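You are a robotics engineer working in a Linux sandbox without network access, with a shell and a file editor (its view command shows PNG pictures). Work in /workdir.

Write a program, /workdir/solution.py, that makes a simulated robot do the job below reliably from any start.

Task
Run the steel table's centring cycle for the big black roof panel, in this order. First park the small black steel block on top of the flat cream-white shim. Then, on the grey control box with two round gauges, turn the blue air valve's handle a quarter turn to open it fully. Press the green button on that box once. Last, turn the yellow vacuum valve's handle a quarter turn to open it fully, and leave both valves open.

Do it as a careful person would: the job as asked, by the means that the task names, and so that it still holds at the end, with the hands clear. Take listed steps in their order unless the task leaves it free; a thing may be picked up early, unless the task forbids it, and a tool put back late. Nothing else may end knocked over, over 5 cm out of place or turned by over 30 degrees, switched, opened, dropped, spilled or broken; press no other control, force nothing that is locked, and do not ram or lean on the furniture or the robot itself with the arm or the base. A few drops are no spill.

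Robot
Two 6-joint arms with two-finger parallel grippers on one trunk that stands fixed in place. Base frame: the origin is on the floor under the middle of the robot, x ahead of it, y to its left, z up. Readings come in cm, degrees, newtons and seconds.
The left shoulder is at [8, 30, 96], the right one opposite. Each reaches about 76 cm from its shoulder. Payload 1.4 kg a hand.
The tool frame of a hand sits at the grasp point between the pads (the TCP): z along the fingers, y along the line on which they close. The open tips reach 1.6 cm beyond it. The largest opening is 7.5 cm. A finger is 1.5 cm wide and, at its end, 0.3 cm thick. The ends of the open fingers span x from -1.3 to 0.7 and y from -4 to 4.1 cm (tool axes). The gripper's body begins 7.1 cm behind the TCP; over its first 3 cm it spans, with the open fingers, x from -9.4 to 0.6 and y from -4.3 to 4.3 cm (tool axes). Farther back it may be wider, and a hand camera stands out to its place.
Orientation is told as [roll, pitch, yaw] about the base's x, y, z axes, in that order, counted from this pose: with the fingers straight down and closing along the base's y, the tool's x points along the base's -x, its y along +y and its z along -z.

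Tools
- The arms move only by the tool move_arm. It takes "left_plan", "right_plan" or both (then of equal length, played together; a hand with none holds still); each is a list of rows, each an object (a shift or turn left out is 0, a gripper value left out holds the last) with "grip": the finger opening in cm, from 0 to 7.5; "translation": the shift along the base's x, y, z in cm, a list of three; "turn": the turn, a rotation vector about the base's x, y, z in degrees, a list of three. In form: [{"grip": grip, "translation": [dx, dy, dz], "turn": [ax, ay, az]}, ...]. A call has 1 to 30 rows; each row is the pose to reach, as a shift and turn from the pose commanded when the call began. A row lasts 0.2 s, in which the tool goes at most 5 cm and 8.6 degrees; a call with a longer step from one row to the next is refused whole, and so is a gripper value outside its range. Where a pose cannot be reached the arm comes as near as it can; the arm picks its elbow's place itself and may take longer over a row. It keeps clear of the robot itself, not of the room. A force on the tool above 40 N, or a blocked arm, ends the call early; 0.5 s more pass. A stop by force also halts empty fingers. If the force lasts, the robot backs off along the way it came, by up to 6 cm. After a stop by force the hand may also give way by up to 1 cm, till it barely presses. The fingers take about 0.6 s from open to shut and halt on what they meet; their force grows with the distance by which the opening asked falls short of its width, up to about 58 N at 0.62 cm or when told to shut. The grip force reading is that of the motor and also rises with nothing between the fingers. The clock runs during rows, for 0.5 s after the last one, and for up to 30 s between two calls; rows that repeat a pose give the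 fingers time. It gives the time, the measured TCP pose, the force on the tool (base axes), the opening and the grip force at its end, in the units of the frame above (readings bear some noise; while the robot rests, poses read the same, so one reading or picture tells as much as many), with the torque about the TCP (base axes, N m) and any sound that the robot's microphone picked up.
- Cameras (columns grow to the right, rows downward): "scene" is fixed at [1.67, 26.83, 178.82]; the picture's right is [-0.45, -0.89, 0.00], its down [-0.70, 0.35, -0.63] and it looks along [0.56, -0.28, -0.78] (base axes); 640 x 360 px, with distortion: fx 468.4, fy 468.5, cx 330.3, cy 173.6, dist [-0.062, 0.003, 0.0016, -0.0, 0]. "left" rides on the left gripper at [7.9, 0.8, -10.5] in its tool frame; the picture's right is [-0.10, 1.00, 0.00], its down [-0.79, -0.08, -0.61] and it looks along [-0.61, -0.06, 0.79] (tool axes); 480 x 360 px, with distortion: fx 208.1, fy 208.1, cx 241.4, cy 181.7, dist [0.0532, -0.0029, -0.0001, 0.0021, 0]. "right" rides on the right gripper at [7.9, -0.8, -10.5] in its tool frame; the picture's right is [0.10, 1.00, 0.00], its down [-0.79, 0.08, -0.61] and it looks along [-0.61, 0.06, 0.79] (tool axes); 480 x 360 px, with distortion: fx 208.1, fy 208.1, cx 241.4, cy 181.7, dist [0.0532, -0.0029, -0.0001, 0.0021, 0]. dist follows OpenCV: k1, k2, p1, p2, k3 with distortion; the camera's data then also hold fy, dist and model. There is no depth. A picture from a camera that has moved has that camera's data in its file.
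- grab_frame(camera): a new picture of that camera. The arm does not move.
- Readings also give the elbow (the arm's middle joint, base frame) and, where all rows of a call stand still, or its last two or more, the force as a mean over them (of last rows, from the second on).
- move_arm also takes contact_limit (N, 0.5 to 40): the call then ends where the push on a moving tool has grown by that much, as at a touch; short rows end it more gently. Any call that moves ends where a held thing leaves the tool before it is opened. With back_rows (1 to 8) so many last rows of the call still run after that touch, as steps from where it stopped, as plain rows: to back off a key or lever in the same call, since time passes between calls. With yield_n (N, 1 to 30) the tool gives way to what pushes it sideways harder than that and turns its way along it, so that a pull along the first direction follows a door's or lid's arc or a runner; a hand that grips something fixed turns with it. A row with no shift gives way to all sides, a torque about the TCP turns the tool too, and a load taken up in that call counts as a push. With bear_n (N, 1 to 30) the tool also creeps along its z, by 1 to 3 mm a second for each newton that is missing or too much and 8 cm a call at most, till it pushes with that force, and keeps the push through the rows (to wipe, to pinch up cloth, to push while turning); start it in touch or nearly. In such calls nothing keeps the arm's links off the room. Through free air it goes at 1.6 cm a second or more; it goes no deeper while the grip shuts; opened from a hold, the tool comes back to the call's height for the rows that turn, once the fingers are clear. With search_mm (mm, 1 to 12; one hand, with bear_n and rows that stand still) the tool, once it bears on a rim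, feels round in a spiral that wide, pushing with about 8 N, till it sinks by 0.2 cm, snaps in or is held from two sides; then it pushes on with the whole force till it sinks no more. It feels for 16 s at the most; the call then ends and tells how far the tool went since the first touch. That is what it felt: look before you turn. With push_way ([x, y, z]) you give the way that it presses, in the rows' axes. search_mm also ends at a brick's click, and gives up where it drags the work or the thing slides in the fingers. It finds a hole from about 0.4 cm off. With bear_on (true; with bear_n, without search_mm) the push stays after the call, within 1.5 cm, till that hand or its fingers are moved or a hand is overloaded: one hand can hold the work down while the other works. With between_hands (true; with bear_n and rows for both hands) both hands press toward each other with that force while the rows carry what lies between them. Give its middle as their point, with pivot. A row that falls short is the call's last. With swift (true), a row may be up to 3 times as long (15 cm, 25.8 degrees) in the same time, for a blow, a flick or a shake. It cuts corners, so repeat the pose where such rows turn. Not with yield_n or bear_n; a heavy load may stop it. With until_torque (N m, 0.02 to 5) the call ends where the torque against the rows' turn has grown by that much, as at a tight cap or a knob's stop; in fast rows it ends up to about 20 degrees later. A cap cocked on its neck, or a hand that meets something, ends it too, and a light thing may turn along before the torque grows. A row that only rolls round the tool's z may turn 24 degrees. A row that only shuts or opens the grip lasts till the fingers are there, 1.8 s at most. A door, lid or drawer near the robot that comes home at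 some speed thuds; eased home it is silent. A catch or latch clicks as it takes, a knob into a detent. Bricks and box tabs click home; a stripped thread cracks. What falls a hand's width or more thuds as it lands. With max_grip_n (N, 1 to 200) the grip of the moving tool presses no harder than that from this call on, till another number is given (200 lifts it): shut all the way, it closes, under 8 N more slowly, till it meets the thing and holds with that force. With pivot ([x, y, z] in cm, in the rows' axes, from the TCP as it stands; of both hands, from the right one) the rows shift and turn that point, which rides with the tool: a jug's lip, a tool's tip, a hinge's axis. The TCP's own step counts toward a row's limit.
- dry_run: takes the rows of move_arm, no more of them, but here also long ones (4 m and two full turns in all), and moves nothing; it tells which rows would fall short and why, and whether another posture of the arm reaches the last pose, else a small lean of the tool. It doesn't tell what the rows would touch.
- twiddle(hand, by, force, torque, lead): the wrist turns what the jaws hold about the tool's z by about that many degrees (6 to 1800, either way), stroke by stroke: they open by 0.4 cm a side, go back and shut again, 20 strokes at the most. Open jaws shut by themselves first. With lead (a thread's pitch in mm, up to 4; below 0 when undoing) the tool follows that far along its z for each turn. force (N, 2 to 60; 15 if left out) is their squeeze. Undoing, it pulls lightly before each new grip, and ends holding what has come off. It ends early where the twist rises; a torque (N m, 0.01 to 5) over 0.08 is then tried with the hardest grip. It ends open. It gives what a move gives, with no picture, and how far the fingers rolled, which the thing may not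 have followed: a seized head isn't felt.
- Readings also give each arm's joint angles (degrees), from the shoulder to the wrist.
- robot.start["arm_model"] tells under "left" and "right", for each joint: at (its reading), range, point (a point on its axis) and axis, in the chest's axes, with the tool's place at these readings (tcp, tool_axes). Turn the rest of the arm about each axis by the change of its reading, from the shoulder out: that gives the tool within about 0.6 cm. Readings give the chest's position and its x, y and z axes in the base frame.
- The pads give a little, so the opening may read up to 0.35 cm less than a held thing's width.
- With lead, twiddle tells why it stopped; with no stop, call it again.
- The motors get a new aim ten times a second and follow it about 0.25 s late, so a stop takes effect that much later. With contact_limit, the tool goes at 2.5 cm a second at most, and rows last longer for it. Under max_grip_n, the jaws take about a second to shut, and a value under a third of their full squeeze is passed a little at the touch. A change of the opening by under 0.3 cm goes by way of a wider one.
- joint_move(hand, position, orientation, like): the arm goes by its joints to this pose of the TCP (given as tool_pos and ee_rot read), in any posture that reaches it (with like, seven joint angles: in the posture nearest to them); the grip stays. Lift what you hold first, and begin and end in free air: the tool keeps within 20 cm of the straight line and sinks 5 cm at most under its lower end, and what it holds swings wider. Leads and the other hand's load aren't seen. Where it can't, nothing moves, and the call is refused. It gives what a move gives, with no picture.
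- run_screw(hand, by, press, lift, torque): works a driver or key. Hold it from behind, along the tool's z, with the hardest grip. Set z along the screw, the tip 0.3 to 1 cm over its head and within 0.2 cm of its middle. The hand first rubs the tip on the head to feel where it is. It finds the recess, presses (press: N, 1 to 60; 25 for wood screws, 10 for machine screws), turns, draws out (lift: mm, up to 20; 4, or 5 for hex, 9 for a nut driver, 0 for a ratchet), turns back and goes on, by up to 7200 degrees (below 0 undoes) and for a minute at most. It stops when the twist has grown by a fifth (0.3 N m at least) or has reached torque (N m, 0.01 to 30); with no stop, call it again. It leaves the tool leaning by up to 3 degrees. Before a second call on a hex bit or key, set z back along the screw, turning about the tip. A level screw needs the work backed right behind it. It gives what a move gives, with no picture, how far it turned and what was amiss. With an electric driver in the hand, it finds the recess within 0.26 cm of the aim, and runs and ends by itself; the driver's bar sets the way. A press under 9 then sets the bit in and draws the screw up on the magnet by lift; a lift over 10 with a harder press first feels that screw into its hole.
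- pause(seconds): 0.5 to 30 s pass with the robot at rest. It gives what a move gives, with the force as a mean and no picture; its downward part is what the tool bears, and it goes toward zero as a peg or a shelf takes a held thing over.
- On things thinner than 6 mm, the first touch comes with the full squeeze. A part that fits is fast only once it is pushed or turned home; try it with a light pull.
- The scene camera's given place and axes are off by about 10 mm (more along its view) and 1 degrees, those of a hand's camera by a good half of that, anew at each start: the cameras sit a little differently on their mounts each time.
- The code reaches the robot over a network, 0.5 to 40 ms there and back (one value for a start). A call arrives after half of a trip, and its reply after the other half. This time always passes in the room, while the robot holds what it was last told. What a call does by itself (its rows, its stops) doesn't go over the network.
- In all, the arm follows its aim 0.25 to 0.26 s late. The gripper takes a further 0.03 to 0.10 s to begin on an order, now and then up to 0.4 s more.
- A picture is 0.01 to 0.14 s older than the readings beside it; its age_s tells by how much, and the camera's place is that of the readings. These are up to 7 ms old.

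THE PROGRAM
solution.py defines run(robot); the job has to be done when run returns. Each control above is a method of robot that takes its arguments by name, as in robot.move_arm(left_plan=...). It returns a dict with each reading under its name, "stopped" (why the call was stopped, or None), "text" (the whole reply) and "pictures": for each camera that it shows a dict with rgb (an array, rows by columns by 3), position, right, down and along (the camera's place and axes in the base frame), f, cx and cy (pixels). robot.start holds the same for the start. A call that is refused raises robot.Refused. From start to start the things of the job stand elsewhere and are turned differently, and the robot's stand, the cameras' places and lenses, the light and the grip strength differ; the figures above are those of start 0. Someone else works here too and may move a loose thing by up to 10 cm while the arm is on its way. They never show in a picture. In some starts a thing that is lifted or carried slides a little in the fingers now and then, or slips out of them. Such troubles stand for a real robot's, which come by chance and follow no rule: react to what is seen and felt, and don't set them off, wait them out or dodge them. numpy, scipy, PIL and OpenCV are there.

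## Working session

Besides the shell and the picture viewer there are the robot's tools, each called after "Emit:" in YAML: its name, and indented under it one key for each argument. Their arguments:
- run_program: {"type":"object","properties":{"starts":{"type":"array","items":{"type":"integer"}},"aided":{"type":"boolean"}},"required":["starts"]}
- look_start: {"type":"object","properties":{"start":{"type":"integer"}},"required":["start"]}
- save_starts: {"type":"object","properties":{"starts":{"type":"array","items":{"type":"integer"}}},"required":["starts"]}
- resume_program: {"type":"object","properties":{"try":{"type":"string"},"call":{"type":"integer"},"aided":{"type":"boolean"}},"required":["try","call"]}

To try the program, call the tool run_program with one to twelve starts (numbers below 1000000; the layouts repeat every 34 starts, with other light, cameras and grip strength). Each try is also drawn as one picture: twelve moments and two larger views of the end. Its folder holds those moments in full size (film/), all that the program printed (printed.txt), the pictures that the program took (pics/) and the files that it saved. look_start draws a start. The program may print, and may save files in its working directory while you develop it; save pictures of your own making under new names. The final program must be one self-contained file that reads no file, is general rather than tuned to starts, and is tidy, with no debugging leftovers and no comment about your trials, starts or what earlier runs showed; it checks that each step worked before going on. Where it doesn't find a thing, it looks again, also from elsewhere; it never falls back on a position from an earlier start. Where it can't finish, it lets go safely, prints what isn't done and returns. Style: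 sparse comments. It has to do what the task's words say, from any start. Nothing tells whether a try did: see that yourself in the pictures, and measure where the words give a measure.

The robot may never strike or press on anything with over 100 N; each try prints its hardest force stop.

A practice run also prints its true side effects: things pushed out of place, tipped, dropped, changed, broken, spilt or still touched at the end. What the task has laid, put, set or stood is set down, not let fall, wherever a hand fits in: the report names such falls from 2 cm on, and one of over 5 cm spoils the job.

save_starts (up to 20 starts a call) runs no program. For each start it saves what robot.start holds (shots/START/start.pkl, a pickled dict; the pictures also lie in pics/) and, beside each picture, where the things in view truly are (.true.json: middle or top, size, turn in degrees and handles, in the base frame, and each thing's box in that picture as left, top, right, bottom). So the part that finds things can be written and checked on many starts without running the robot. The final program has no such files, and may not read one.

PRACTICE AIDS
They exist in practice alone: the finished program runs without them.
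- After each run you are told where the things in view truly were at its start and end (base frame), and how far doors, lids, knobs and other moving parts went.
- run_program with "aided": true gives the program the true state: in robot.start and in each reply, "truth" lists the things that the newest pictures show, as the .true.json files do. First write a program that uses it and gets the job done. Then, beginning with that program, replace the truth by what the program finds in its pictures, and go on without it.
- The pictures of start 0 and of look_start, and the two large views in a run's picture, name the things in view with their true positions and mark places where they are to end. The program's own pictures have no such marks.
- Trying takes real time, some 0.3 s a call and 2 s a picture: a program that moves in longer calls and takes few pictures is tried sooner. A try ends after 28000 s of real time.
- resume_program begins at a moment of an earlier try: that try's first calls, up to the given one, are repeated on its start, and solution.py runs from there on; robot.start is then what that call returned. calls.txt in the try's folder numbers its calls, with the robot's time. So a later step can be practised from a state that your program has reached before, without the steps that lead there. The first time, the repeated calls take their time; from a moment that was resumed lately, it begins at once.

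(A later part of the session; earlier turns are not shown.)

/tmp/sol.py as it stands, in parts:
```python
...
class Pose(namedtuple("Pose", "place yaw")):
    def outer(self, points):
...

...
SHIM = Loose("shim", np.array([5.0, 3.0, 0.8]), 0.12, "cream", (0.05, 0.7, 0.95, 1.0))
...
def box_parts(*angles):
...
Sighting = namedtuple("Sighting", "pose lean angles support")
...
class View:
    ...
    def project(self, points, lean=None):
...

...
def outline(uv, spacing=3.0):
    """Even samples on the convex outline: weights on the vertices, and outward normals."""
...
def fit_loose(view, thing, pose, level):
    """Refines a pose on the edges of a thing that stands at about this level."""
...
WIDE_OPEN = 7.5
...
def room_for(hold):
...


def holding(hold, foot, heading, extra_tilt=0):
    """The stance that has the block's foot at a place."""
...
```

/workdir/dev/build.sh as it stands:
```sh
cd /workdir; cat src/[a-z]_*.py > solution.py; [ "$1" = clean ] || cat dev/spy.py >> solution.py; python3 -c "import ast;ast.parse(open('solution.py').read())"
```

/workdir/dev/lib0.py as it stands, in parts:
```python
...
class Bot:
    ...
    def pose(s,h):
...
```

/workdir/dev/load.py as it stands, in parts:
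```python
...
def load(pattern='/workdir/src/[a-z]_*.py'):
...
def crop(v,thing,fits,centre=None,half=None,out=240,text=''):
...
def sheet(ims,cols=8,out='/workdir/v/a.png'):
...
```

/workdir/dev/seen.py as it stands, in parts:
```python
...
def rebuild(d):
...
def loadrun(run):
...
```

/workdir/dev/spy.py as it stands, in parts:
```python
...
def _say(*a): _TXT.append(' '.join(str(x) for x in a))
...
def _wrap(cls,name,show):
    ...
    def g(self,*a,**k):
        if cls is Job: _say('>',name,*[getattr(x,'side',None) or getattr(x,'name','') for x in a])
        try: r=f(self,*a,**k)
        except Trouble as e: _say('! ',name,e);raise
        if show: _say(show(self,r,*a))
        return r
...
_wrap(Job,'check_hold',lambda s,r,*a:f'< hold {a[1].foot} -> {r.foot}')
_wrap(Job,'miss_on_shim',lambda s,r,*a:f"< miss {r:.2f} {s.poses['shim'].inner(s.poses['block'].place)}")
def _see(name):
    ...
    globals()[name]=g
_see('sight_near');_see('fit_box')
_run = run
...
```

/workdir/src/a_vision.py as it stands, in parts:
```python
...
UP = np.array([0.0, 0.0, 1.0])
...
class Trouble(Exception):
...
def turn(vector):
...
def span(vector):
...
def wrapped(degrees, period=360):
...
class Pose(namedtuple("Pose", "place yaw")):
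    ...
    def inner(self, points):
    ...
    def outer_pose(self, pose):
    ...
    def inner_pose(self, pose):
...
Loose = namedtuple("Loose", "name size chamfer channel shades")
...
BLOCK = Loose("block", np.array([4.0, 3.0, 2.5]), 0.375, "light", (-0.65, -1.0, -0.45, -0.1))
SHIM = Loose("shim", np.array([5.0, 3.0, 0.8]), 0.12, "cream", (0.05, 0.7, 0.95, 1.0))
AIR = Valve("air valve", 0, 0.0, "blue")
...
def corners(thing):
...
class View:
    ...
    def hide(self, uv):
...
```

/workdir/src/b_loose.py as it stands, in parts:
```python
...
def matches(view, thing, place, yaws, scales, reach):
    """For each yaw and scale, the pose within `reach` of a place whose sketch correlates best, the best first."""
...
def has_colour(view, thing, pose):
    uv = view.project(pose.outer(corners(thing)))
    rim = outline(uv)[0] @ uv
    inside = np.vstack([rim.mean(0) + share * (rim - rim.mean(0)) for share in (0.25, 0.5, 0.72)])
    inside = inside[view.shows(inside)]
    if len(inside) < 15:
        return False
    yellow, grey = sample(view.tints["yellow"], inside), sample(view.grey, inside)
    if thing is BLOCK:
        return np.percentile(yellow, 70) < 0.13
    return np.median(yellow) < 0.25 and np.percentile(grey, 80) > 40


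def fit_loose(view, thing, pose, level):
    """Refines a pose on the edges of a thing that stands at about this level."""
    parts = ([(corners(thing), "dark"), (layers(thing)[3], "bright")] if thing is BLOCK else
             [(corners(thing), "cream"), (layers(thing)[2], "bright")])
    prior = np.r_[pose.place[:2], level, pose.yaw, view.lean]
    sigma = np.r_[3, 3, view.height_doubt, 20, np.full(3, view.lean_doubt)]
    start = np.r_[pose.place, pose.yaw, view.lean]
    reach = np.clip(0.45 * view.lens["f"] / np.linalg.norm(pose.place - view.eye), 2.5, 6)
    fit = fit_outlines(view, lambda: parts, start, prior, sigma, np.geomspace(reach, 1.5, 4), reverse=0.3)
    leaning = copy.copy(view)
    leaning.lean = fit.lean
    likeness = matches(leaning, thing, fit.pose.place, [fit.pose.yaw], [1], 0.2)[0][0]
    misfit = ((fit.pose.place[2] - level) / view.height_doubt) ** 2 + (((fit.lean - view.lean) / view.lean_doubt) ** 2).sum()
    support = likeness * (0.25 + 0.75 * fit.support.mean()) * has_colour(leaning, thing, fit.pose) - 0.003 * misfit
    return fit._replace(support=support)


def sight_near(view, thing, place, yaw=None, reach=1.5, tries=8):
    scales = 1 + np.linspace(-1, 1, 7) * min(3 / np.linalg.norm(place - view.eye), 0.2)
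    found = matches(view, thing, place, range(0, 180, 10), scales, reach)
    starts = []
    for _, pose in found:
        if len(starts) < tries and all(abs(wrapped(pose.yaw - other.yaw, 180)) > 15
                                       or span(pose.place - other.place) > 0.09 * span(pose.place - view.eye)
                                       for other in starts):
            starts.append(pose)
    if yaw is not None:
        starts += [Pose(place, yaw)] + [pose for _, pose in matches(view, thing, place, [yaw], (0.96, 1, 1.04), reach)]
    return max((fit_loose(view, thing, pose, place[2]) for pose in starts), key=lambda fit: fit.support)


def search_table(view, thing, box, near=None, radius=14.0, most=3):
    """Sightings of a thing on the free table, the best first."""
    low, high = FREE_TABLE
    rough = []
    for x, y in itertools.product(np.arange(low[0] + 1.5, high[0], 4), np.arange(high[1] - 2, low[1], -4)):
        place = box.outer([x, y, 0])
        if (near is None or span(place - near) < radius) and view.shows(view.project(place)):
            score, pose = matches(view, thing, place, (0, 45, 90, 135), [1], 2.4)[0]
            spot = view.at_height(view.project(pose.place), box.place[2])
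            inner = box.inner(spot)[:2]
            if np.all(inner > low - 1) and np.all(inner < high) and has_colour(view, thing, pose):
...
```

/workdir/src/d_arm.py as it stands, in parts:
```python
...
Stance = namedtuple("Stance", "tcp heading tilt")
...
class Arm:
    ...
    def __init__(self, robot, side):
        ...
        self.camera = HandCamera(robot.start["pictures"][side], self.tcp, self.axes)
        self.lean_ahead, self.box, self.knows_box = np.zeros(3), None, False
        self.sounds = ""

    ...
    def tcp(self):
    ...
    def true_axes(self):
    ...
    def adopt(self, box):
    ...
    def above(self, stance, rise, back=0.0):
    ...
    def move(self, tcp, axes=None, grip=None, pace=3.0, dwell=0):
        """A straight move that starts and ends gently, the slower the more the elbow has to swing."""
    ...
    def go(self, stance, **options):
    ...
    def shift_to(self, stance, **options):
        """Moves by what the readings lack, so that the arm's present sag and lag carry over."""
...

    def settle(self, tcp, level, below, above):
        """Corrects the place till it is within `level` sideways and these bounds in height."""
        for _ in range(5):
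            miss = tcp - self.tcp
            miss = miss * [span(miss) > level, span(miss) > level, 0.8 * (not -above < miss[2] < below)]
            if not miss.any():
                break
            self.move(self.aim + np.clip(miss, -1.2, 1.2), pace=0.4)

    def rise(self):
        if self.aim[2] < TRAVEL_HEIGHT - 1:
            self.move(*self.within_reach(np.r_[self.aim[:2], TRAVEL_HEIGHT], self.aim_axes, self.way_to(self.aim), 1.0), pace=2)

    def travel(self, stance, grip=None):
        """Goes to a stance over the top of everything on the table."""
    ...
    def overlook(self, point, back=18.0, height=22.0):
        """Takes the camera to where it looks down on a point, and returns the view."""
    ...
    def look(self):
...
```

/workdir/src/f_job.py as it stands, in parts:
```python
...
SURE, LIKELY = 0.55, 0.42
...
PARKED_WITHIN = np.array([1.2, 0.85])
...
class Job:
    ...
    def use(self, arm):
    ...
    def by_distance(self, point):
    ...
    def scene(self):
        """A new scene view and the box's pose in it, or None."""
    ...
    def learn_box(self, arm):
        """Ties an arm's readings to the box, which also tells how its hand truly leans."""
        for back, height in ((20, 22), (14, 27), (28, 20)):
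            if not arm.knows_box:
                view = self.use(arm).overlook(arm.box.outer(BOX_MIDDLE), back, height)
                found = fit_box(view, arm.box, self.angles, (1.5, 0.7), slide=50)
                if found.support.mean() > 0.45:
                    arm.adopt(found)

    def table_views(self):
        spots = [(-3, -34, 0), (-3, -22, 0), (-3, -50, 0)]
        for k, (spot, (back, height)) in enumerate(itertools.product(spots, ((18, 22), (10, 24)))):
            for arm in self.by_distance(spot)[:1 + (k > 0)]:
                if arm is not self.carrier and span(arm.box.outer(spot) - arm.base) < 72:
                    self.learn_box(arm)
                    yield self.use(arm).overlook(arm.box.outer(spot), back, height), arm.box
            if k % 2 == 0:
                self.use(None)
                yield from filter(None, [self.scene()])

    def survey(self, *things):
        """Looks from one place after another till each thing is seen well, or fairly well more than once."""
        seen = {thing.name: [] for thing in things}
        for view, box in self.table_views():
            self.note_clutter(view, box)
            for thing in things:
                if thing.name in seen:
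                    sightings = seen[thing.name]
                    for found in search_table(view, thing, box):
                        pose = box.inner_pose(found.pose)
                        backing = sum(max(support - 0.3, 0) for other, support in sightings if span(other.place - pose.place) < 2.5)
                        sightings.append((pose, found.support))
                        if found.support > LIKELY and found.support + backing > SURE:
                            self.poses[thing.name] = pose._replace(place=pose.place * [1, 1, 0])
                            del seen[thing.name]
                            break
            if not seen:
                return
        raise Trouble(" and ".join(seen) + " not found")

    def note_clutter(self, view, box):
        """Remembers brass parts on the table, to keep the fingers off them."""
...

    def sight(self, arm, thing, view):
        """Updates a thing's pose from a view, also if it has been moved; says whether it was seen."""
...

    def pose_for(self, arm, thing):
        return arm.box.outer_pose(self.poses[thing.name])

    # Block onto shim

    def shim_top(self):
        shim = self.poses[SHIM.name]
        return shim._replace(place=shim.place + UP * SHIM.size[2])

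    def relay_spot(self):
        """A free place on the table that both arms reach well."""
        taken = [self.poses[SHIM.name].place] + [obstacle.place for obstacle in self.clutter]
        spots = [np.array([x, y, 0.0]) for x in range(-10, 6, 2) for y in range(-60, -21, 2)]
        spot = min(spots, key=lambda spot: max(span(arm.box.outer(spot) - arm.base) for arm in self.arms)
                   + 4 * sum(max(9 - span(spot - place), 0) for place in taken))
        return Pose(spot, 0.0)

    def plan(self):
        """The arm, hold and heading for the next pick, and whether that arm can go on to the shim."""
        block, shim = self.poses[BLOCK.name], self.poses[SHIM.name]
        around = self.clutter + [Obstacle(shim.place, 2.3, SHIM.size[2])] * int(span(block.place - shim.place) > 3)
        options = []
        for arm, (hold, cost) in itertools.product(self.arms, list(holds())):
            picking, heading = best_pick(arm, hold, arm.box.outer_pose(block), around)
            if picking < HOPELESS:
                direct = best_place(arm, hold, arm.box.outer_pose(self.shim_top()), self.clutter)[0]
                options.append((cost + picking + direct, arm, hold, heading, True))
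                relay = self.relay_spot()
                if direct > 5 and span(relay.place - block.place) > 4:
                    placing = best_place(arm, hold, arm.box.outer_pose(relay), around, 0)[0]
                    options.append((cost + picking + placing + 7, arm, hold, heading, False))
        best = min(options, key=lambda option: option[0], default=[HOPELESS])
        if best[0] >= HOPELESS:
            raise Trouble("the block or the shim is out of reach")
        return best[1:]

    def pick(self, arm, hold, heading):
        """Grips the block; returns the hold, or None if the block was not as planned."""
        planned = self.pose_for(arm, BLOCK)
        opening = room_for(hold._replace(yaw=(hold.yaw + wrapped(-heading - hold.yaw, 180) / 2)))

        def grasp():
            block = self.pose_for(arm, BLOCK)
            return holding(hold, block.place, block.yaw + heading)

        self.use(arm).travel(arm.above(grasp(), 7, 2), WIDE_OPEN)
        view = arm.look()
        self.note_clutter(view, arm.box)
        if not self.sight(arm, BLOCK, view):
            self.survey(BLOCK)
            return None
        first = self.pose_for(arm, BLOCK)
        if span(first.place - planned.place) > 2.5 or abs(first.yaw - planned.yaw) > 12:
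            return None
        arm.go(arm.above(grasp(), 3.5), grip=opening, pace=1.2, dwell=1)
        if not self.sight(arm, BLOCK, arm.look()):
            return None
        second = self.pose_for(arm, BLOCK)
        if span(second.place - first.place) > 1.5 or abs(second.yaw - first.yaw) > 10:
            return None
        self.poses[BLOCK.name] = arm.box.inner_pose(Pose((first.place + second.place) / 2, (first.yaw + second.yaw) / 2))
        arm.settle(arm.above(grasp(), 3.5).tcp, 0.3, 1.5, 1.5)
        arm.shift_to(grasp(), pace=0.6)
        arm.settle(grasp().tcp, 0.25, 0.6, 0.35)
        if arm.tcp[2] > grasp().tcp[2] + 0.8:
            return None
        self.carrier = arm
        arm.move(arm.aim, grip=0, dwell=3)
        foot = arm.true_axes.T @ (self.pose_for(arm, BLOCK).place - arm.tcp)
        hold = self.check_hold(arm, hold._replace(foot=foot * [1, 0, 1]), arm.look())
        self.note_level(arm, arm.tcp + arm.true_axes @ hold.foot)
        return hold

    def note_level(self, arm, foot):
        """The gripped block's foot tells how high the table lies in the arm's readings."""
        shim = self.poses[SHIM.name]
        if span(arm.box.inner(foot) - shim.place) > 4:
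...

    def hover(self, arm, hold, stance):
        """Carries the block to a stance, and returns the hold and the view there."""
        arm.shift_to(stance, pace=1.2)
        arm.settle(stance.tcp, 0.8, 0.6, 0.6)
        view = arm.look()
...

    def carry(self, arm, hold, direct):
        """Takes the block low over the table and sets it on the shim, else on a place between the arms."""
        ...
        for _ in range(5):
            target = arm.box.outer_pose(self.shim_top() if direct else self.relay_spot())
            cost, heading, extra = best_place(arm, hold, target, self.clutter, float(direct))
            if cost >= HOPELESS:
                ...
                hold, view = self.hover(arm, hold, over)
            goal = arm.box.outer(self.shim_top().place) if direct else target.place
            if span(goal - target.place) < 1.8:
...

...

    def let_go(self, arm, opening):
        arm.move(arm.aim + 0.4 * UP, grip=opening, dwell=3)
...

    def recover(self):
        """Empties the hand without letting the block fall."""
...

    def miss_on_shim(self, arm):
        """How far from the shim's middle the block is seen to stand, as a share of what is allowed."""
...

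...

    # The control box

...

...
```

```bash
cd /workdir && cat > /tmp/x.py <<'E'
import sys;sys.path[:0]=['/workdir/dev']
from seen import *
L,S=loadrun('011_start10');name,call,d,a,k,r=S[16];v=rebuild(d)
print(v.lean,v.eye,v.pivot);ims=[]
for hd,ld in((.4,1.2),(2,1.2),(2,4)):
  for yaw in (72,78):
    v.height_doubt,v.lean_doubt=hd,ld
    f=fit_loose(v,SHIM,Pose(np.array([62.8,9.6,90.9]) if yaw==72 else r[0][0],yaw),90.5);print(hd,ld,f.pose,f.lean,round(f.support,2))
    ims.append(crop(v,SHIM,[f],half=50,out=500))
sheet(ims[-2:],2)
E
python3 /tmp/x.py; cat dev/t_set.py dev/mkset.py dev/truecam.py
```

```text
[-1.81  1.72 -0.01] [51.88 -3.29 95.2 ] [61.91  6.93 95.21]
0.4 1.2 Pose(place=array([63.1 , 10.11, 90.97]), yaw=70.51767720266915) [-2.29  1.61 -0.01] 0.6
0.4 1.2 Pose(place=array([63.11, 10.11, 90.97]), yaw=70.45576647586762) [-2.31  1.6   0.  ] 0.6
2 1.2 Pose(place=array([63.08, 10.08, 90.98]), yaw=70.33524226086116) [-2.22  1.54 -0.01] 0.62
2 1.2 Pose(place=array([63.07, 10.07, 90.98]), yaw=70.42641213477435) [-2.29  1.57  0.  ] 0.61
2 4 Pose(place=array([63.04, 10.03, 90.99]), yaw=70.64795293880425) [-2.28  1.49  0.05] 0.61
2 4 Pose(place=array([63.06, 10.07, 90.98]), yaw=70.68805244970214) [-2.29  1.57  0.22] 0.61
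import sys;sys.path[:0]=['/workdir/dev']
from seen import *
from multiprocessing import Pool
cv2.setNumThreads(1)
A=[a for a in pickle.load(open('/tmp/set.pkl','rb')) if a[2]==sys.argv[1] and (len(sys.argv)<3 or any(a[0].startswith(p) for p in sys.argv[2:]))]
def one(k):
    run,call,name,d,tp,held=A[k];v=rebuild(d);tp=Pose(*tp);th=BLOCK if name=='block' else SHIM
    rng=np.random.default_rng(k);t=time.time()
    f=sight_near(v,th,tp.place+np.r_[rng.uniform(-1.2,1.2,2),rng.uniform(-.3,.3)],tp.yaw+rng.uniform(-4,4))
    e=yawed(-bearing(tp.place-v.eye))@(f.pose.place-tp.place);dist=np.linalg.norm(tp.place-v.eye)
    return e,wrapped(f.pose.yaw-tp.yaw,180),dist,f.support,time.time()-t,crop(v,th,[f],out=190,text=f'{k} {run[4:-1].replace("start","")}/{call} {e[0]:.1f} s{f.support:.2f}')
with Pool(2) as p: R=p.map(one,range(len(A)))
for lab,sel in (('near',lambda r:r[2]<27),('far',lambda r:r[2]>=27)):
    E=np.array([np.r_[r[0],r[1],r[3]] for r in R if sel(r)])
    if len(E): print(lab,len(E),'mean',E.mean(0),'sd',E.std(0),'max',np.abs(E).max(0),'min support',E[:,4].min().round(2))
print('time',np.mean([r[4] for r in R]))
order=sorted(range(len(R)),key=lambda k:-span(R[k][0])/(1 if R[k][2]<27 else 2)+R[k][3])[:30]
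sheet([R[k][5] for k in order],10)
"""Hand and scene pictures of logged runs with the things' true poses in that view's frame -> /tmp/set.pkl"""
import sys;sys.path[:0]=['/workdir/dev']
from truecam import *
import glob,os
def build(run):
    L,S=loadrun(run);ST=states(L);out=[];D={}
    for name,call,d,a,kw,r in S:
        if 'tool' not in d or name=='fit_box' or a[0]!='block': continue
        T,rep=ST[call];side=list(L[call][2]['pictures'])[0]
        if 2.5<rep[side+'_opening']<4.3 and r[3]>.45: D.setdefault(side,[]).append(true_pose(T,'block').place-r[0][0])
    done=set()
    for name,call,d,a,kw,r in S:
        if 'tool' not in d or name=='fit_box' or (call,a[0]) in done: continue
        T,rep=ST[call];side=list(L[call][2]['pictures'])[0]
        if side not in D: continue
        held=2.5<rep[side+'_opening']<4.3
        if a[0]=='block' and (held or T['setting block']['tilt']>5): continue
        done.add((call,a[0]));tp=true_pose(T,a[0]);tp=Pose(tp.place-np.median(D[side],0),tp.yaw)
        v=rebuild(d);uv=v.project(tp.outer(corners(SHIM if a[0]=='shim' else BLOCK)))
        if v.shows(outline(uv)[0]@uv).mean()<.6: continue
        if any(o[0]==run and o[2]==a[0] and np.linalg.norm(o[3]['place']-d['place'])<.5 for o in out): continue
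        out.append((run,call,a[0],d,tuple(tp),held))
    return out
if __name__=='__main__':
    A=pickle.load(open('/tmp/set.pkl','rb')) if os.path.exists('/tmp/set.pkl') else []
    for pat in sys.argv[1:]:
        for f in sorted(glob.glob(f'runs/{pat}*')):
            run=os.path.basename(f);A=[a for a in A if a[0]!=run]+build(run+'/')
    pickle.dump(A,open('/tmp/set.pkl','wb'));print(len(A),sum(a[2]=='shim' for a in A))
import sys;sys.path[:0]=['/workdir/dev']
from seen import *
from lay import boxpose
NAME={'block':'setting block','shim':'nylon shim'}
def states(L):
    T={};out=[];last=None
    for n,kw,r in L:
        for t in r.get('truth',[]): T[t['name']]=t
        if 'clock' in r: last=r
        out.append((dict(T),last))
    return out
def true_pose(T,name):
    if name=='box':
        a,y=boxpose(T);return Pose(np.r_[a,90.],y)
    t=T[NAME[name]];return Pose(np.array(t['centre'])-UP*(1.2 if name=='block' else .4)-(UP*.05 if name=='block' and t['centre'][2]>91.25 else 0),t['yaw'])
if __name__=='__main__':
  for run in sys.argv[1:]:
    L,S=loadrun(run);ST=states(L);rows=[]
    for k,(name,call,d,a,kw,r) in enumerate(S):
        if 'tool' not in d: continue
        T,rep=ST[call];th='box' if name=='fit_box' else a[0]
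        f=Sighting(Pose(*r[0]),*r[1:]);tp=true_pose(T,th)
        side=list(L[call][2]['pictures'])[0]
        if np.mean(f.support)>.5 and span(f.pose.place-tp.place)<4 and abs(wrapped(f.pose.yaw-tp.yaw,180))<12: rows.append((k,side,th,d,f,tp,rep))
    for side in ('left','right'):
        R=[r for r in rows if r[1]==side]
        held=[r[5].place-r[4].pose.place for r in R if r[2]=='block' and 2.5<r[6][side+'_opening']<4.3]
        near=[r[5].outer([-4,-4,8])-r[4].pose.outer([-4,-4,8]) for r in R if r[2]=='box' and r[6][side+'_opening']<1]
        if not held and not near: continue
        dd=np.median(held or near,0);print(run,side,'d',dd,'held',np.std(held,0) if held else '', 'near',np.median(near,0) if near else '',np.std(near,0) if near else '')
        for k,_,th,d,f,tp,rep in R:
            if th=='block' and 2.5<rep[side+'_opening']<4.3: continue
            c=np.array([-4,-4,8]) if th=='box' else UP*(1.25 if th=='block' else .6)
            piv=d['pivot'];obs=turn(f.lean).T@(f.pose.outer(c)-piv);eye=d['place']-piv;tr=tp.outer(c)-dd-piv
            from scipy.optimize import least_squares
            def res(l):
                p=turn(l).T@tr-eye;o=obs-eye
                return np.r_[(p/np.linalg.norm(p)-o/np.linalg.norm(o))*1000,(l-d['lean'])*.05]
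            l=least_squares(res,d['lean']).x;h=bearing(d['tool'][:,1])-90
            rng=np.linalg.norm(obs-eye)-np.linalg.norm(turn(l).T@tr-eye)
            print(f"  {k:3d} {th:5s} head{wrapped(h):4.0f} tilt{np.degrees(np.arccos(-d['tool'][2,2])):3.0f} o{rep[side+'_opening']:.0f} dist{np.linalg.norm(obs-eye):3.0f} need(head frame)",yawed(-h)@l,'prior',yawed(-h)@d['lean'],'fit',yawed(-h)@f.lean,f'range err {rng:.2f}')
```

View /workdir/v/a.png

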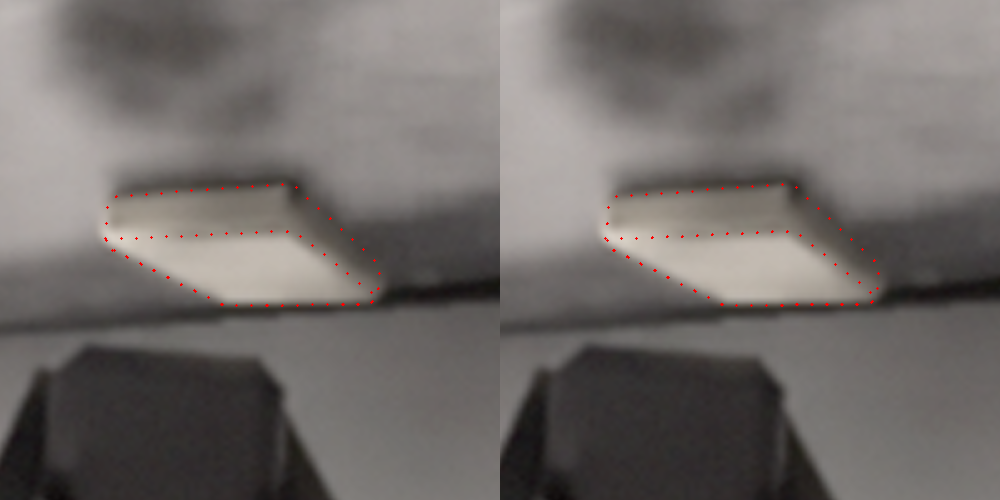

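```bash
cd /workdir && cat > /tmp/x.py <<'E'
import sys;sys.path[:0]=['/workdir/dev']
from seen import *
L,S=loadrun('011_start30');ims=[]
for k in (3,4):
    name,call,d,a,kw,r=S[k];v=rebuild(d);f=Sighting(Pose(*r[0]),*r[1:])
    im=cv2.resize(v.lens['rgb'][30:210,140:340,::-1],None,fx=3,fy=3,interpolation=cv2.INTER_CUBIC)
    for p,c in box_parts(*f.angles):
        u=(v.project(f.pose.outer(p),f.lean)-[140,30])*3+1
        for q in outline(u)[0]@u: cv2.circle(im,(int(q[0]*8),int(q[1]*8)),4,(0,0,255),-1,shift=3)
    ims.append(im)
ims.append(cv2.resize(L[S[6][1]][2]['pictures']['right']['rgb'][...,::-1],(720,540))[:,60:660])
sheet(ims,3)
import glob
m=[]
for f in sorted(glob.glob('shots/*/start.pkl')):
    s=pickle.load(open(f,'rb'))
    for c in('left','right','scene'): m.append((round(float((s['pictures'][c]['rgb'].max(2)>250).mean()),2),int(s['pictures'][c]['rgb'].mean()),f.split('/')[1],c))
print(sorted(m)[-8:]);print(sorted(m,key=lambda x:x[1])[:6])
E
python3 /tmp/x.py
```

```text
[(0.03, 90, '2', 'scene'), (0.03, 91, '32', 'right'), (0.03, 100, '43', 'scene'), (0.04, 103, '26', 'scene'), (0.05, 113, '32', 'scene'), (0.08, 106, '17', 'scene'), (0.1, 108, '3', 'scene'), (0.38, 189, '30', 'right')]
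[(0.0, 37, '36', 'right'), (0.0, 58, '132', 'left'), (0.0, 61, '40', 'left'), (0.0, 62, '98', 'scene'), (0.0, 63, '37', 'right'), (0.0, 64, '132', 'right')]
```

View /workdir/v/a.png

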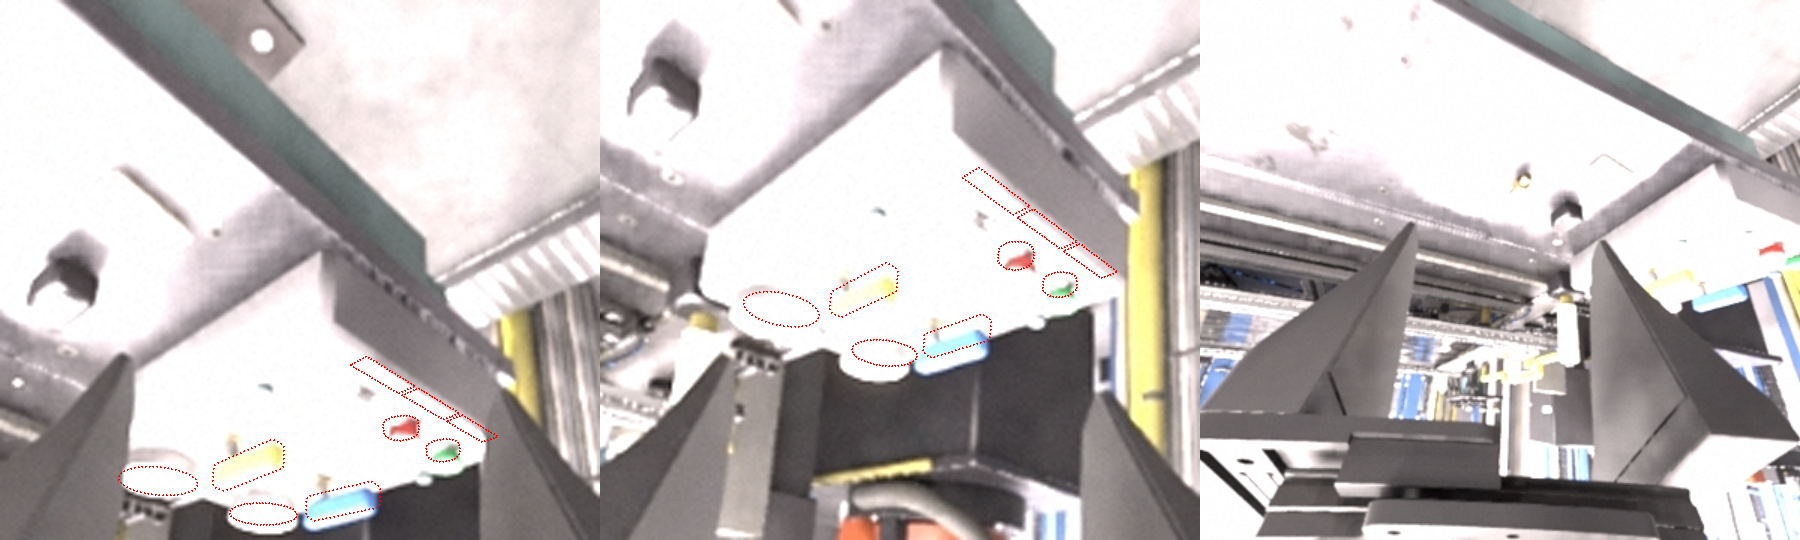

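```bash
cd /workdir && rm -rf old/src3 && cp -r src old/src3 && python3 - <<'E'
import re
def sub(f,a,b,n=1):
    s=open(f).read();assert a in s,(f,a);open(f,'w').write(s.replace(a,b) if n==0 else s.replace(a,b,n))
def between(f,a,b,new):
    s=open(f).read();i=s.index(a);j=s.index(b,i);open(f,'w').write(s[:i]+new+s[j:])
A,B,D,F='src/a_vision.py','src/b_loose.py','src/d_arm.py','src/f_job.py'
sub(A,'''SHIM = Loose(''','''HELD_BLOCK = BLOCK._replace(shades=(0.0,) + BLOCK.shades[1:])
PARKED_BLOCK = BLOCK._replace(shades=(0.5,) + BLOCK.shades[1:])
SHIM = Loose(''')
sub(B,'thing is BLOCK','thing is not SHIM',0)
sub(B,'def fit_loose(view, thing, pose, level):','def fit_loose(view, thing, pose, level, yaw_doubt=20):')
sub(B,'view.height_doubt, 20, np','view.height_doubt, yaw_doubt, np')
between(B,'def sight_near','def search_table','''def scales_at(view, place):
    return 1 + np.linspace(-1, 1, 7) * min(3 / np.linalg.norm(place - view.eye), 0.2)


def sight_near(view, thing, place, reach, tries=8):
    """The best sighting near a place, however the thing is turned."""
    starts = []
    for _, pose in matches(view, thing, place, range(0, 180, 10), scales_at(view, place), reach):
        if len(starts) < tries and all(abs(wrapped(pose.yaw - other.yaw, 180)) > 15
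                                       or span(pose.place - other.place) > 0.09 * span(pose.place - view.eye)
                                       for other in starts):
            starts.append(pose)
    return max((fit_loose(view, thing, pose, place[2]) for pose in starts), key=lambda fit: fit.support)


def sight_again(view, thing, known, reach, yaw_doubt=2.0):
    """The best sighting near a known pose."""
    starts = [pose for _, pose in matches(view, thing, known.place, [known.yaw], scales_at(view, known.place), reach)]
    fits = [fit_loose(view, thing, pose, known.place[2], yaw_doubt) for pose in [known] + starts[:4]]
    return max(fits, key=lambda fit: fit.support - 0.008 * abs(fit.pose.yaw - known.yaw)
               - 0.02 * span(fit.pose.place - known.place))


''')
between(D,'    def settle','    def rise','''    def settle(self, tcp, level, below, above):
        """Corrects the place till it is within `level` sideways and these bounds in height."""
        gain, last = np.array([1.0, 1.0, 0.7]), np.zeros(3)
        for _ in range(5):
            miss = tcp - self.tcp
            miss = miss * [span(miss) > level, span(miss) > level, not -above < miss[2] < below]
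            if not miss.any():
                break
            gain, last = np.where(miss * last < 0, gain / 2, gain), miss
            self.move(self.aim + gain * np.clip(miss, -1.2, 1.2), pace=0.4)

''')
between(F,'    def table_views','    def note_clutter','''    def table_views(self):
        spots = [(-3, -34, 0), (-3, -22, 0), (-3, -50, 0)]
        for k, (spot, (back, height)) in enumerate(itertools.product(spots, ((18, 22), (10, 24)))):
            if k % 3 == 0:
                self.use(None)
                yield from filter(None, [self.scene()])
            for arm in self.by_distance(spot)[:1 + (k > 0)]:
                if arm is not self.carrier and span(arm.box.outer(spot) - arm.base) < 72:
                    self.learn_box(arm)
                    yield self.use(arm).overlook(arm.box.outer(spot), back, height), arm.box

    def survey(self, *things):
        """Looks from one place after another till each thing is seen very well, or fairly well more than once."""
        seen = {thing.name: [] for thing in things}
        for k, (view, box) in enumerate(self.table_views()):
            self.note_clutter(view, box)
            for thing in things:
                if thing.name in seen:
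                    sightings = seen[thing.name]
                    sightings += [(box.inner_pose(found.pose), found.support) for found in search_table(view, thing, box)]
                    evidence = [(sum(max(support - 0.3, 0) for other, support in sightings if span(other.place - pose.place) < 3),
                                 own, pose) for pose, own in sightings if own > LIKELY]
                    total, _, pose = max(evidence, key=lambda entry: entry[:2], default=(0, 0, None))
                    if total > max(0.36 - 0.06 * k, 0.15):
                        self.poses[thing.name] = pose._replace(place=pose.place * [1, 1, 0])
                        del seen[thing.name]
            if not seen:
                return
        raise Trouble(" and ".join(seen) + " not found")

''')
between(F,'    def sight(self','    # Block onto shim','''    def pose_for(self, arm, thing):
        pose = self.poses[thing.name]
        if thing is not SHIM and self.miss_on_shim() < 2:
            pose = pose._replace(place=pose.place + UP * SHIM.size[2])
        return arm.box.outer_pose(pose)

    def miss_on_shim(self):
        """How far the block stands from the shim's middle, as a share of what is allowed."""
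        return span(self.poses[SHIM.name].inner(self.poses[BLOCK.name].place)[:2] / PARKED_WITHIN)

    def note(self, arm, thing, pose):
        pose = arm.box.inner_pose(pose)
        self.poses[thing.name] = pose._replace(place=pose.place * [1, 1, 0])

    def sight(self, arm, thing, view, weight=1.0):
        """Looks for a thing and says whether it was seen. A small miss is the arm's, a large one a moved thing."""
        known = self.pose_for(arm, thing)
        if thing is BLOCK and self.miss_on_shim() < 2:
            thing = PARKED_BLOCK
        found = sight_again(view, thing, known, 2.5)
        if found.support < SURE:
            others = [sight_near(view, thing, known.place, 2.5)] + search_table(view, thing, arm.box, known.place)
            found = max([found] + [other for other in others if other.support > found.support + 0.1], key=lambda fit: fit.support)
        if found.support < LIKELY:
            return False
        turned = wrapped(found.pose.yaw - known.yaw, 180)
        if span(found.pose.place - known.place) < 2.8 and abs(turned) < 15:
            arm.box = arm.box._replace(place=arm.box.place + weight * (found.pose.place - known.place))
            self.note(arm, thing, Pose(self.pose_for(arm, thing).place, known.yaw + turned / 2))
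        else:
            self.note(arm, thing, Pose(found.pose.place, known.yaw + turned))
        return True

''')
sub(F,'''options.append((cost + picking + direct, arm, hold, heading, True))''','''cost += picking + 8 * arm.dazzled
                options.append((cost + direct, arm, hold, heading, True))''')
sub(F,'options.append((cost + picking + placing + 7,','options.append((cost + placing + 7,')
sub(F,'''            if not arm.knows_box:
                view = self.use(arm)''','''            if not arm.knows_box and not arm.dazzled:
                view = self.use(arm)''')
sub(F,'''                    arm.adopt(found)

    def table_views''','''                    arm.adopt(found)
        arm.dazzled = not arm.knows_box

    def table_views''')
sub(D,'''self.lean_ahead, self.box, self.knows_box = np.zeros(3), None, False''','''self.lean_ahead, self.box = np.zeros(3), None
        self.knows_box = self.dazzled = False''')
between(F,'    def pick(','    def hover','''    def pick(self, arm, hold, heading):
        """Grips the block; returns the hold, or None if the block was not as planned."""
        planned = self.poses[BLOCK.name]
        opening = room_for(hold._replace(yaw=(hold.yaw + wrapped(-heading - hold.yaw, 180) / 2)))

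        def grasp():
            block = self.pose_for(arm, BLOCK)
            return holding(hold, block.place, block.yaw + heading)

        def as_planned(weight):
            view = arm.look()
            self.note_clutter(view, arm.box)
            if not self.sight(arm, BLOCK, view, weight):
                arm.rise()
                self.survey(BLOCK, SHIM)
                return False
            block = self.poses[BLOCK.name]
            return span(block.place - planned.place) < 0.5 and abs(block.yaw - planned.yaw) < 12

        self.use(arm).travel(arm.above(grasp(), 7, 2), WIDE_OPEN)
        if not as_planned(1.0):
            return None
        arm.go(arm.above(grasp(), 3.5), grip=opening, pace=1.2, dwell=1)
        if not as_planned(0.6):
            return None
        arm.settle(arm.above(grasp(), 3.5).tcp, 0.3, 1.5, 1.5)
        arm.shift_to(grasp(), pace=0.6)
        arm.settle(grasp().tcp, 0.25, 0.6, 0.35)
        if arm.tcp[2] > grasp().tcp[2] + 0.8:
            return None
        self.carrier = arm
        arm.move(arm.aim, grip=0, dwell=3)
        foot = arm.true_axes.T @ (self.pose_for(arm, BLOCK).place - arm.tcp)
        hold = self.check_hold(arm, hold._replace(foot=foot * [1, 0, 1]), arm.look(), 0.6)
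        arm.box = arm.box._replace(place=arm.box.place + UP * (arm.true_axes @ (hold.foot - foot)))
        return hold

    def holds_block(self, arm):
        return 2.3 < arm.opening < 5.2

    def check_hold(self, arm, hold, view, weight=0.5):
        """Measures how the block sits in the fingers now, and hides it in the view."""
        if not self.holds_block(arm):
            raise Trouble("the block is not in the fingers")

        def block():
            return Pose(arm.tcp + arm.true_axes @ hold.foot, arm.heading + hold.yaw)

        held = copy.copy(view)
        held.lean_doubt, held.height_doubt = 3.0, 1.0
        found = sight_again(held, HELD_BLOCK, block(), 1.5, 0.5)
        slide = ((turn(found.lean) @ view.tool).T @ (found.pose.place - view.pivot) - hold.foot) * [1, 0, 1]
        if found.support > LIKELY and np.linalg.norm(slide) < 2:
            hold = hold._replace(foot=hold.foot + weight * slide)
        view.hide(view.project(block().outer(corners(BLOCK) * 1.05)))
        return hold

''')
sub(F,'arm.settle(stance.tcp, 0.8, 0.6, 0.6)','arm.settle(stance.tcp, 0.8, 0.7, 0.8)')
between(F,'            goal = arm.box.outer(self.shim_top','    def let_go','''            if not direct or span(self.shim_top().place - planned.place) < 0.5:
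                goal = arm.box.outer_pose(planned)
                self.set_down(arm, holding(hold, goal.place, heading, extra), room_for(hold))
                self.note(arm, BLOCK, Pose(goal.place, heading + hold.yaw))
                return direct
        raise Trouble("no place to set the block down")

    def set_down(self, arm, stance, opening):
        """The last moves drop the allowance for the load, so the hand stays put as the block's weight leaves it."""
        low = stance._replace(tcp=stance.tcp + 1.0 * UP)
        arm.settle(np.r_[low.tcp[:2], arm.tcp[2]], 0.6, 2, 2)
        arm.shift_to(low, pace=0.4)
        arm.settle(low.tcp, 0.2, 2.0, 1.5)
        if not self.holds_block(arm):
            raise Trouble("the block is not in the fingers")
        arm.go(stance._replace(tcp=stance.tcp - 0.9 * UP), pace=0.3)
        while arm.aim[2] - arm.tcp[2] > -0.5 and arm.aim[2] > stance.tcp[2] - 3:
            arm.move(arm.aim - 0.5 * UP, pace=0.3)
        self.let_go(arm, opening)
        arm.go(arm.above(stance, 4), pace=0.8)
        arm.go(arm.above(stance, 7, 2), grip=WIDE_OPEN, pace=1.5, dwell=1)

''')
sub(F,'''            target = arm.box.outer_pose(self.shim_top() if direct else self.relay_spot())
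''','''            planned = self.shim_top() if direct else self.relay_spot()
            target = arm.box.outer_pose(planned)
''')
between(F,'''    def miss_on_shim(self, arm)''','    # The control box','''    def inspect(self, arm):
        """Measures where on the shim the block stands; says whether the block was seen there."""
        view, block = arm.look(), self.pose_for(arm, BLOCK)
        found = sight_again(view, PARKED_BLOCK, block, 1.5)
        if found.support < LIKELY:
            return False
        beside = copy.copy(view)
        beside.hidden = view.hidden.copy()
        beside.hide(view.project(found.pose.outer(corners(BLOCK) * 1.03), found.lean))
        under = sight_again(beside, SHIM, self.pose_for(arm, SHIM), 1.5)
        if under.support > LIKELY:
            view.lean, view.lean_doubt, view.height_doubt = under.lean, 0.1, 0.05
            found = fit_loose(view, PARKED_BLOCK, found.pose._replace(yaw=block.yaw), under.pose.place[2] + SHIM.size[2], 2.0)
            arm.box = arm.box._replace(place=arm.box.place + under.pose.place - self.pose_for(arm, SHIM).place)
        else:
            self.sight(arm, SHIM, beside, 0.0)
        self.note(arm, BLOCK, found.pose)
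        return True

    def park_block(self):
        self.survey(BLOCK, SHIM)
        trouble, placings = "the block would not stay on the shim", 0
        for _ in range(12):
            try:
                arm, hold, heading, direct = self.plan()
                if not arm.knows_box and not arm.dazzled:
                    self.learn_box(arm)
                    continue
                hold = self.pick(arm, hold, heading)
                if hold and self.carry(arm, hold, direct):
                    if not self.inspect(arm):
                        arm.go(arm.above(Stance(arm.tcp, arm.heading, hold.tilt - 8), 4, 4), dwell=1)
                        if not self.inspect(arm):
                            self.survey(BLOCK)
                    if self.miss_on_shim() < min(1 + 0.2 * placings, 1.4):
                        return
                    placings += 1
            except Trouble as error:
                trouble = error
                self.recover()
                self.survey(BLOCK, SHIM)
        raise Trouble(trouble)

''')
S='dev/spy.py'
sub(S,'''_wrap(Job,'miss_on_shim',lambda s,r,*a:f"< miss {r:.2f} {s''','''_wrap(Job,'inspect',lambda s,r,*a:f"< inspect {r} miss {s.miss_on_shim():.2f} {s''')
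sub(S,"_see('sight_near');","_see('sight_near');_see('sight_again');")
sub(S,"if cls is Job: _say(","if cls is Job and name not in('check_hold','plan'): _say(")
E
sed -n '/def learn_box/,/def table_views/p' src/f_job.py; sh dev/build.sh && python3 -c "import solution"
```

```text
    def learn_box(self, arm):
        """Ties an arm's readings to the box, which also tells how its hand truly leans."""
        for back, height in ((20, 22), (14, 27), (28, 20)):
            if not arm.knows_box and not arm.dazzled:
                view = self.use(arm).overlook(arm.box.outer(BOX_MIDDLE), back, height)
                found = fit_box(view, arm.box, self.angles, (1.5, 0.7), slide=50)
                if found.support.mean() > 0.45:
                    arm.adopt(found)
        arm.dazzled = not arm.knows_box

    def table_views(self):
```

Emit:
run_program:
  starts: [10,13,30,36]
  aided: true

```text
start 10: the program ran to its end; ended at 169 s after 98 calls; force stops 0; side effects: none; picture: runs/012_start10/film.png
truly, at the start (base frame, cm): setting block middle [61.6, -16.0, 91.2], turned -161.0 degrees; nylon shim middle [62.5, 8.7, 90.4], turned 72.0 degrees; air valve middle [63.6, 28.5, 98.7], turned to 0.0 degrees (shut 0.0, open 90.0); green centre button middle [54.5, 30.0, 96.9], slid to -0.0 (shut 0.0, open 0.4); vacuum valve middle [63.6, 19.0, 98.7], turned to 0.0 degrees (shut 0.0, open 90.0); red release button middle [54.5, 25.0, 96.9], slid to -0.0 (shut 0.0, open 0.4); white feed button middle [54.5, 20.0, 96.9], slid to -0.0 (shut 0.0, open 0.4); brass air union middle [67.0, -11.0, 90.9], turned 0.0 degrees
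truly, at the end (base frame, cm): setting block middle [63.1, 9.2, 92.0], turned -142.0 degrees; nylon shim middle [63.0, 9.1, 90.4], turned 70.0 degrees; air valve middle [65.5, 26.6, 98.7], turned to 90.0 degrees (shut 0.0, open 90.0); green centre button middle [54.5, 30.0, 96.9], slid to -0.0 (shut 0.0, open 0.4); vacuum valve middle [65.5, 17.1, 98.7], turned to 90.0 degrees (shut 0.0, open 90.0); red release button middle [54.5, 25.0, 96.9], slid to -0.0 (shut 0.0, open 0.4); white feed button middle [54.5, 20.0, 96.9], slid to -0.0 (shut 0.0, open 0.4); gauge needle middle [72.7, 28.2, 98.0], turned to 247.5 degrees (shut 0.0, open 270.0); brass air union middle [67.0, -11.0, 90.9], turned 0.0 degrees
truly, parts that move: air valve turns from 0 (shut) to 90 (open) degrees: 0 at the start, 0 to 90 on the way, 90 at the end; green centre button slides from 0 (shut) to 4 (open) mm: -0 at the start, -0 to 4 on the way, -0 at the end; vacuum valve turns from 0 (shut) to 90 (open) degrees: 0 at the start, 0 to 90 on the way, 90 at the end; red release button slides from 0 (shut) to 4 (open) mm: -0 at the start, -0 to -0 on the way, -0 at the end; white feed button slides from 0 (shut) to 4 (open) mm: -0 at the start, -0 to -0 on the way, -0 at the end; centring pusher slides from 0 (shut) to 45 (open) mm: 0 at the start, 0 to 0 on the way, 0 at the end; gauge needle turns from 0 (shut) to 270 (open) degrees: 0 at the start, 0 to 247.5 on the way, 247.5 at the end; gauge needle turns from 0 (shut) to 270 (open) degrees: 0 at the start, 0 to 247.5 on the way, 247.5 at the end
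Done: the block is on the shim, the green button was pressed and both valves are open.

start 13: the program ran to its end; ended at 174 s after 103 calls; force stops 0; side effects: none; picture: runs/012_start13/film.png
truly, at the start (base frame, cm): setting block middle [66.5, -16.0, 91.2], turned 0.0 degrees; nylon shim middle [68.5, -6.6, 90.4], turned 145.0 degrees; air valve middle [63.6, 28.5, 98.7], turned to 0.0 degrees (shut 0.0, open 90.0); green centre button middle [54.5, 30.0, 96.9], slid to -0.0 (shut 0.0, open 0.4); vacuum valve middle [63.6, 19.0, 98.7], turned to 0.0 degrees (shut 0.0, open 90.0); red release button middle [54.5, 25.0, 96.9], slid to -0.0 (shut 0.0, open 0.4); white feed button middle [54.5, 20.0, 96.9], slid to -0.0 (shut 0.0, open 0.4); brass air union middle [67.0, -20.3, 90.9], turned 0.0 degrees; gauge needle middle [72.4, 29.6, 98.0], turned to 0.0 degrees (shut 0.0, open 270.0); gauge needle middle [72.4, 18.6, 98.0], turned to 0.0 degrees (shut 0.0, open 270.0)
truly, at the end (base frame, cm): setting block middle [69.0, -6.2, 92.0], turned 19.0 degrees; nylon shim middle [68.6, -6.7, 90.4], turned 145.0 degrees; air valve middle [65.5, 26.6, 98.7], turned to 90.0 degrees (shut 0.0, open 90.0); green centre button middle [54.5, 30.0, 96.9], slid to -0.0 (shut 0.0, open 0.4); vacuum valve middle [65.5, 17.1, 98.7], turned to 90.0 degrees (shut 0.0, open 90.0); red release button middle [54.5, 25.0, 96.9], slid to -0.0 (shut 0.0, open 0.4); white feed button middle [54.5, 20.0, 96.9], slid to -0.0 (shut 0.0, open 0.4); brass air union middle [67.0, -20.3, 90.9], turned 0.0 degrees; gauge needle middle [72.7, 28.2, 98.0], turned to 247.5 degrees (shut 0.0, open 270.0); gauge needle middle [73.6, 17.4, 98.0], turned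 to 180.0 degrees (shut 0.0, open 270.0)
truly, parts that move: air valve turns from 0 (shut) to 90 (open) degrees: 0 at the start, 0 to 90 on the way, 90 at the end; green centre button slides from 0 (shut) to 4 (open) mm: -0 at the start, -0 to 4 on the way, -0 at the end; vacuum valve turns from 0 (shut) to 90 (open) degrees: 0 at the start, 0 to 90 on the way, 90 at the end; red release button slides from 0 (shut) to 4 (open) mm: -0 at the start, -0 to -0 on the way, -0 at the end; white feed button slides from 0 (shut) to 4 (open) mm: -0 at the start, -0 to -0 on the way, -0 at the end; gauge needle turns from 0 (shut) to 270 (open) degrees: 0 at the start, 0 to 247.5 on the way, 247.5 at the end; gauge needle turns from 0 (shut) to 270 (open) degrees: 0 at the start, 0 to 180 on the way, 180 at the end; centring pusher slides from 0 (shut) to 45 (open) mm: 0 at the start, 0 to 0 on the way, 0 at the end
Done: the block is on the shim, the green button was pressed and both valves are open.

start 30: the program ran to its end; ended at 153 s after 93 calls; force stops 0; side effects: none; picture: runs/012_start30/film.png
truly, at the start (base frame, cm): setting block middle [65.6, 0.1, 91.2], turned 176.0 degrees; nylon shim middle [57.5, 0.4, 90.4], turned -97.0 degrees; air valve middle [63.6, 23.5, 98.7], turned to 0.0 degrees (shut 0.0, open 90.0); green centre button middle [54.5, 25.0, 96.9], slid to -0.0 (shut 0.0, open 0.4); vacuum valve middle [63.6, 14.0, 98.7], turned to 0.0 degrees (shut 0.0, open 90.0); red release button middle [54.5, 20.0, 96.9], slid to -0.0 (shut 0.0, open 0.4); white feed button middle [54.5, 15.0, 96.9], slid to -0.0 (shut 0.0, open 0.4); brass air union middle [63.3, -8.0, 90.9], turned 0.0 degrees
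truly, at the end (base frame, cm): setting block middle [57.8, 0.1, 92.0], turned 160.0 degrees; nylon shim middle [57.5, 0.4, 90.4], turned -97.0 degrees; air valve middle [65.5, 21.6, 98.7], turned to 90.0 degrees (shut 0.0, open 90.0); green centre button middle [54.5, 25.0, 96.9], slid to -0.0 (shut 0.0, open 0.4); vacuum valve middle [65.5, 12.1, 98.7], turned to 90.0 degrees (shut 0.0, open 90.0); red release button middle [54.5, 20.0, 96.9], slid to -0.0 (shut 0.0, open 0.4); white feed button middle [54.5, 15.0, 96.9], slid to -0.0 (shut 0.0, open 0.4); brass air union middle [63.3, -8.0, 90.9], turned 0.0 degrees; gauge needle middle [72.7, 23.2, 98.0], turned to 247.5 degrees (shut 0.0, open 270.0)
truly, parts that move: air valve turns from 0 (shut) to 90 (open) degrees: 0 at the start, 0 to 90 on the way, 90 at the end; green centre button slides from 0 (shut) to 4 (open) mm: -0 at the start, -0 to 4 on the way, -0 at the end; vacuum valve turns from 0 (shut) to 90 (open) degrees: 0 at the start, 0 to 90 on the way, 90 at the end; red release button slides from 0 (shut) to 4 (open) mm: -0 at the start, -0 to -0 on the way, -0 at the end; white feed button slides from 0 (shut) to 4 (open) mm: -0 at the start, -0 to -0 on the way, -0 at the end; centring pusher slides from 0 (shut) to 45 (open) mm: 0 at the start, 0 to 0 on the way, 0 at the end; gauge needle turns from 0 (shut) to 270 (open) degrees: 0 at the start, 0 to 247.5 on the way, 247.5 at the end; gauge needle turns from 0 (shut) to 270 (open) degrees: 0 at the start, 0 to 247.5 on the way, 247.5 at the end
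Done: the block is on the shim, the green button was pressed and both valves are open.

start 36: the program ran to its end; ended at 153 s after 93 calls; force stops 0; side effects: none; picture: runs/012_start36/film.png
truly, at the start (base frame, cm): setting block middle [61.3, -3.9, 91.2], turned -164.0 degrees; nylon shim middle [54.0, -8.8, 90.4], turned 124.0 degrees; air valve middle [58.6, 23.5, 98.7], turned to 0.0 degrees (shut 0.0, open 90.0); green centre button middle [49.5, 25.0, 96.9], slid to -0.0 (shut 0.0, open 0.4); vacuum valve middle [58.6, 14.0, 98.7], turned to 0.0 degrees (shut 0.0, open 90.0); red release button middle [49.5, 20.0, 96.9], slid to -0.0 (shut 0.0, open 0.4); white feed button middle [49.5, 15.0, 96.9], slid to -0.0 (shut 0.0, open 0.4); brass air union middle [71.7, -8.0, 90.9], turned 0.0 degrees; centring pusher middle [79.7, -32.3, 94.3], slid to 0.0 (shut 0.0, open 4.5)
truly, at the end (base frame, cm): setting block middle [53.9, -8.7, 92.0], turned 171.0 degrees; nylon shim middle [54.4, -8.6, 90.4], turned 123.0 degrees; air valve middle [60.5, 21.6, 98.7], turned to 90.0 degrees (shut 0.0, open 90.0); green centre button middle [49.5, 25.0, 96.9], slid to -0.0 (shut 0.0, open 0.4); vacuum valve middle [60.5, 12.1, 98.7], turned to 90.0 degrees (shut 0.0, open 90.0); red release button middle [49.5, 20.0, 96.9], slid to -0.0 (shut 0.0, open 0.4); white feed button middle [49.5, 15.0, 96.9], slid to -0.0 (shut 0.0, open 0.4); gauge needle middle [67.7, 23.2, 98.0], turned to 247.5 degrees (shut 0.0, open 270.0)
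truly, parts that move: air valve turns from 0 (shut) to 90 (open) degrees: 0 at the start, 0 to 90 on the way, 90 at the end; green centre button slides from 0 (shut) to 4 (open) mm: -0 at the start, -0 to 4 on the way, -0 at the end; vacuum valve turns from 0 (shut) to 90 (open) degrees: 0 at the start, 0 to 90 on the way, 90 at the end; red release button slides from 0 (shut) to 4 (open) mm: -0 at the start, -0 to -0 on the way, -0 at the end; white feed button slides from 0 (shut) to 4 (open) mm: -0 at the start, -0 to -0 on the way, -0 at the end; centring pusher slides from 0 (shut) to 45 (open) mm: 0 at the start, 0 to 0 on the way, 0 at the end; gauge needle turns from 0 (shut) to 270 (open) degrees: 0 at the start, 0 to 180 on the way, 180 at the end; gauge needle turns from 0 (shut) to 270 (open) degrees: 0 at the start, 0 to 247.5 on the way, 247.5 at the end
Done: the block is on the shim, the green button was pressed and both valves are open.
```

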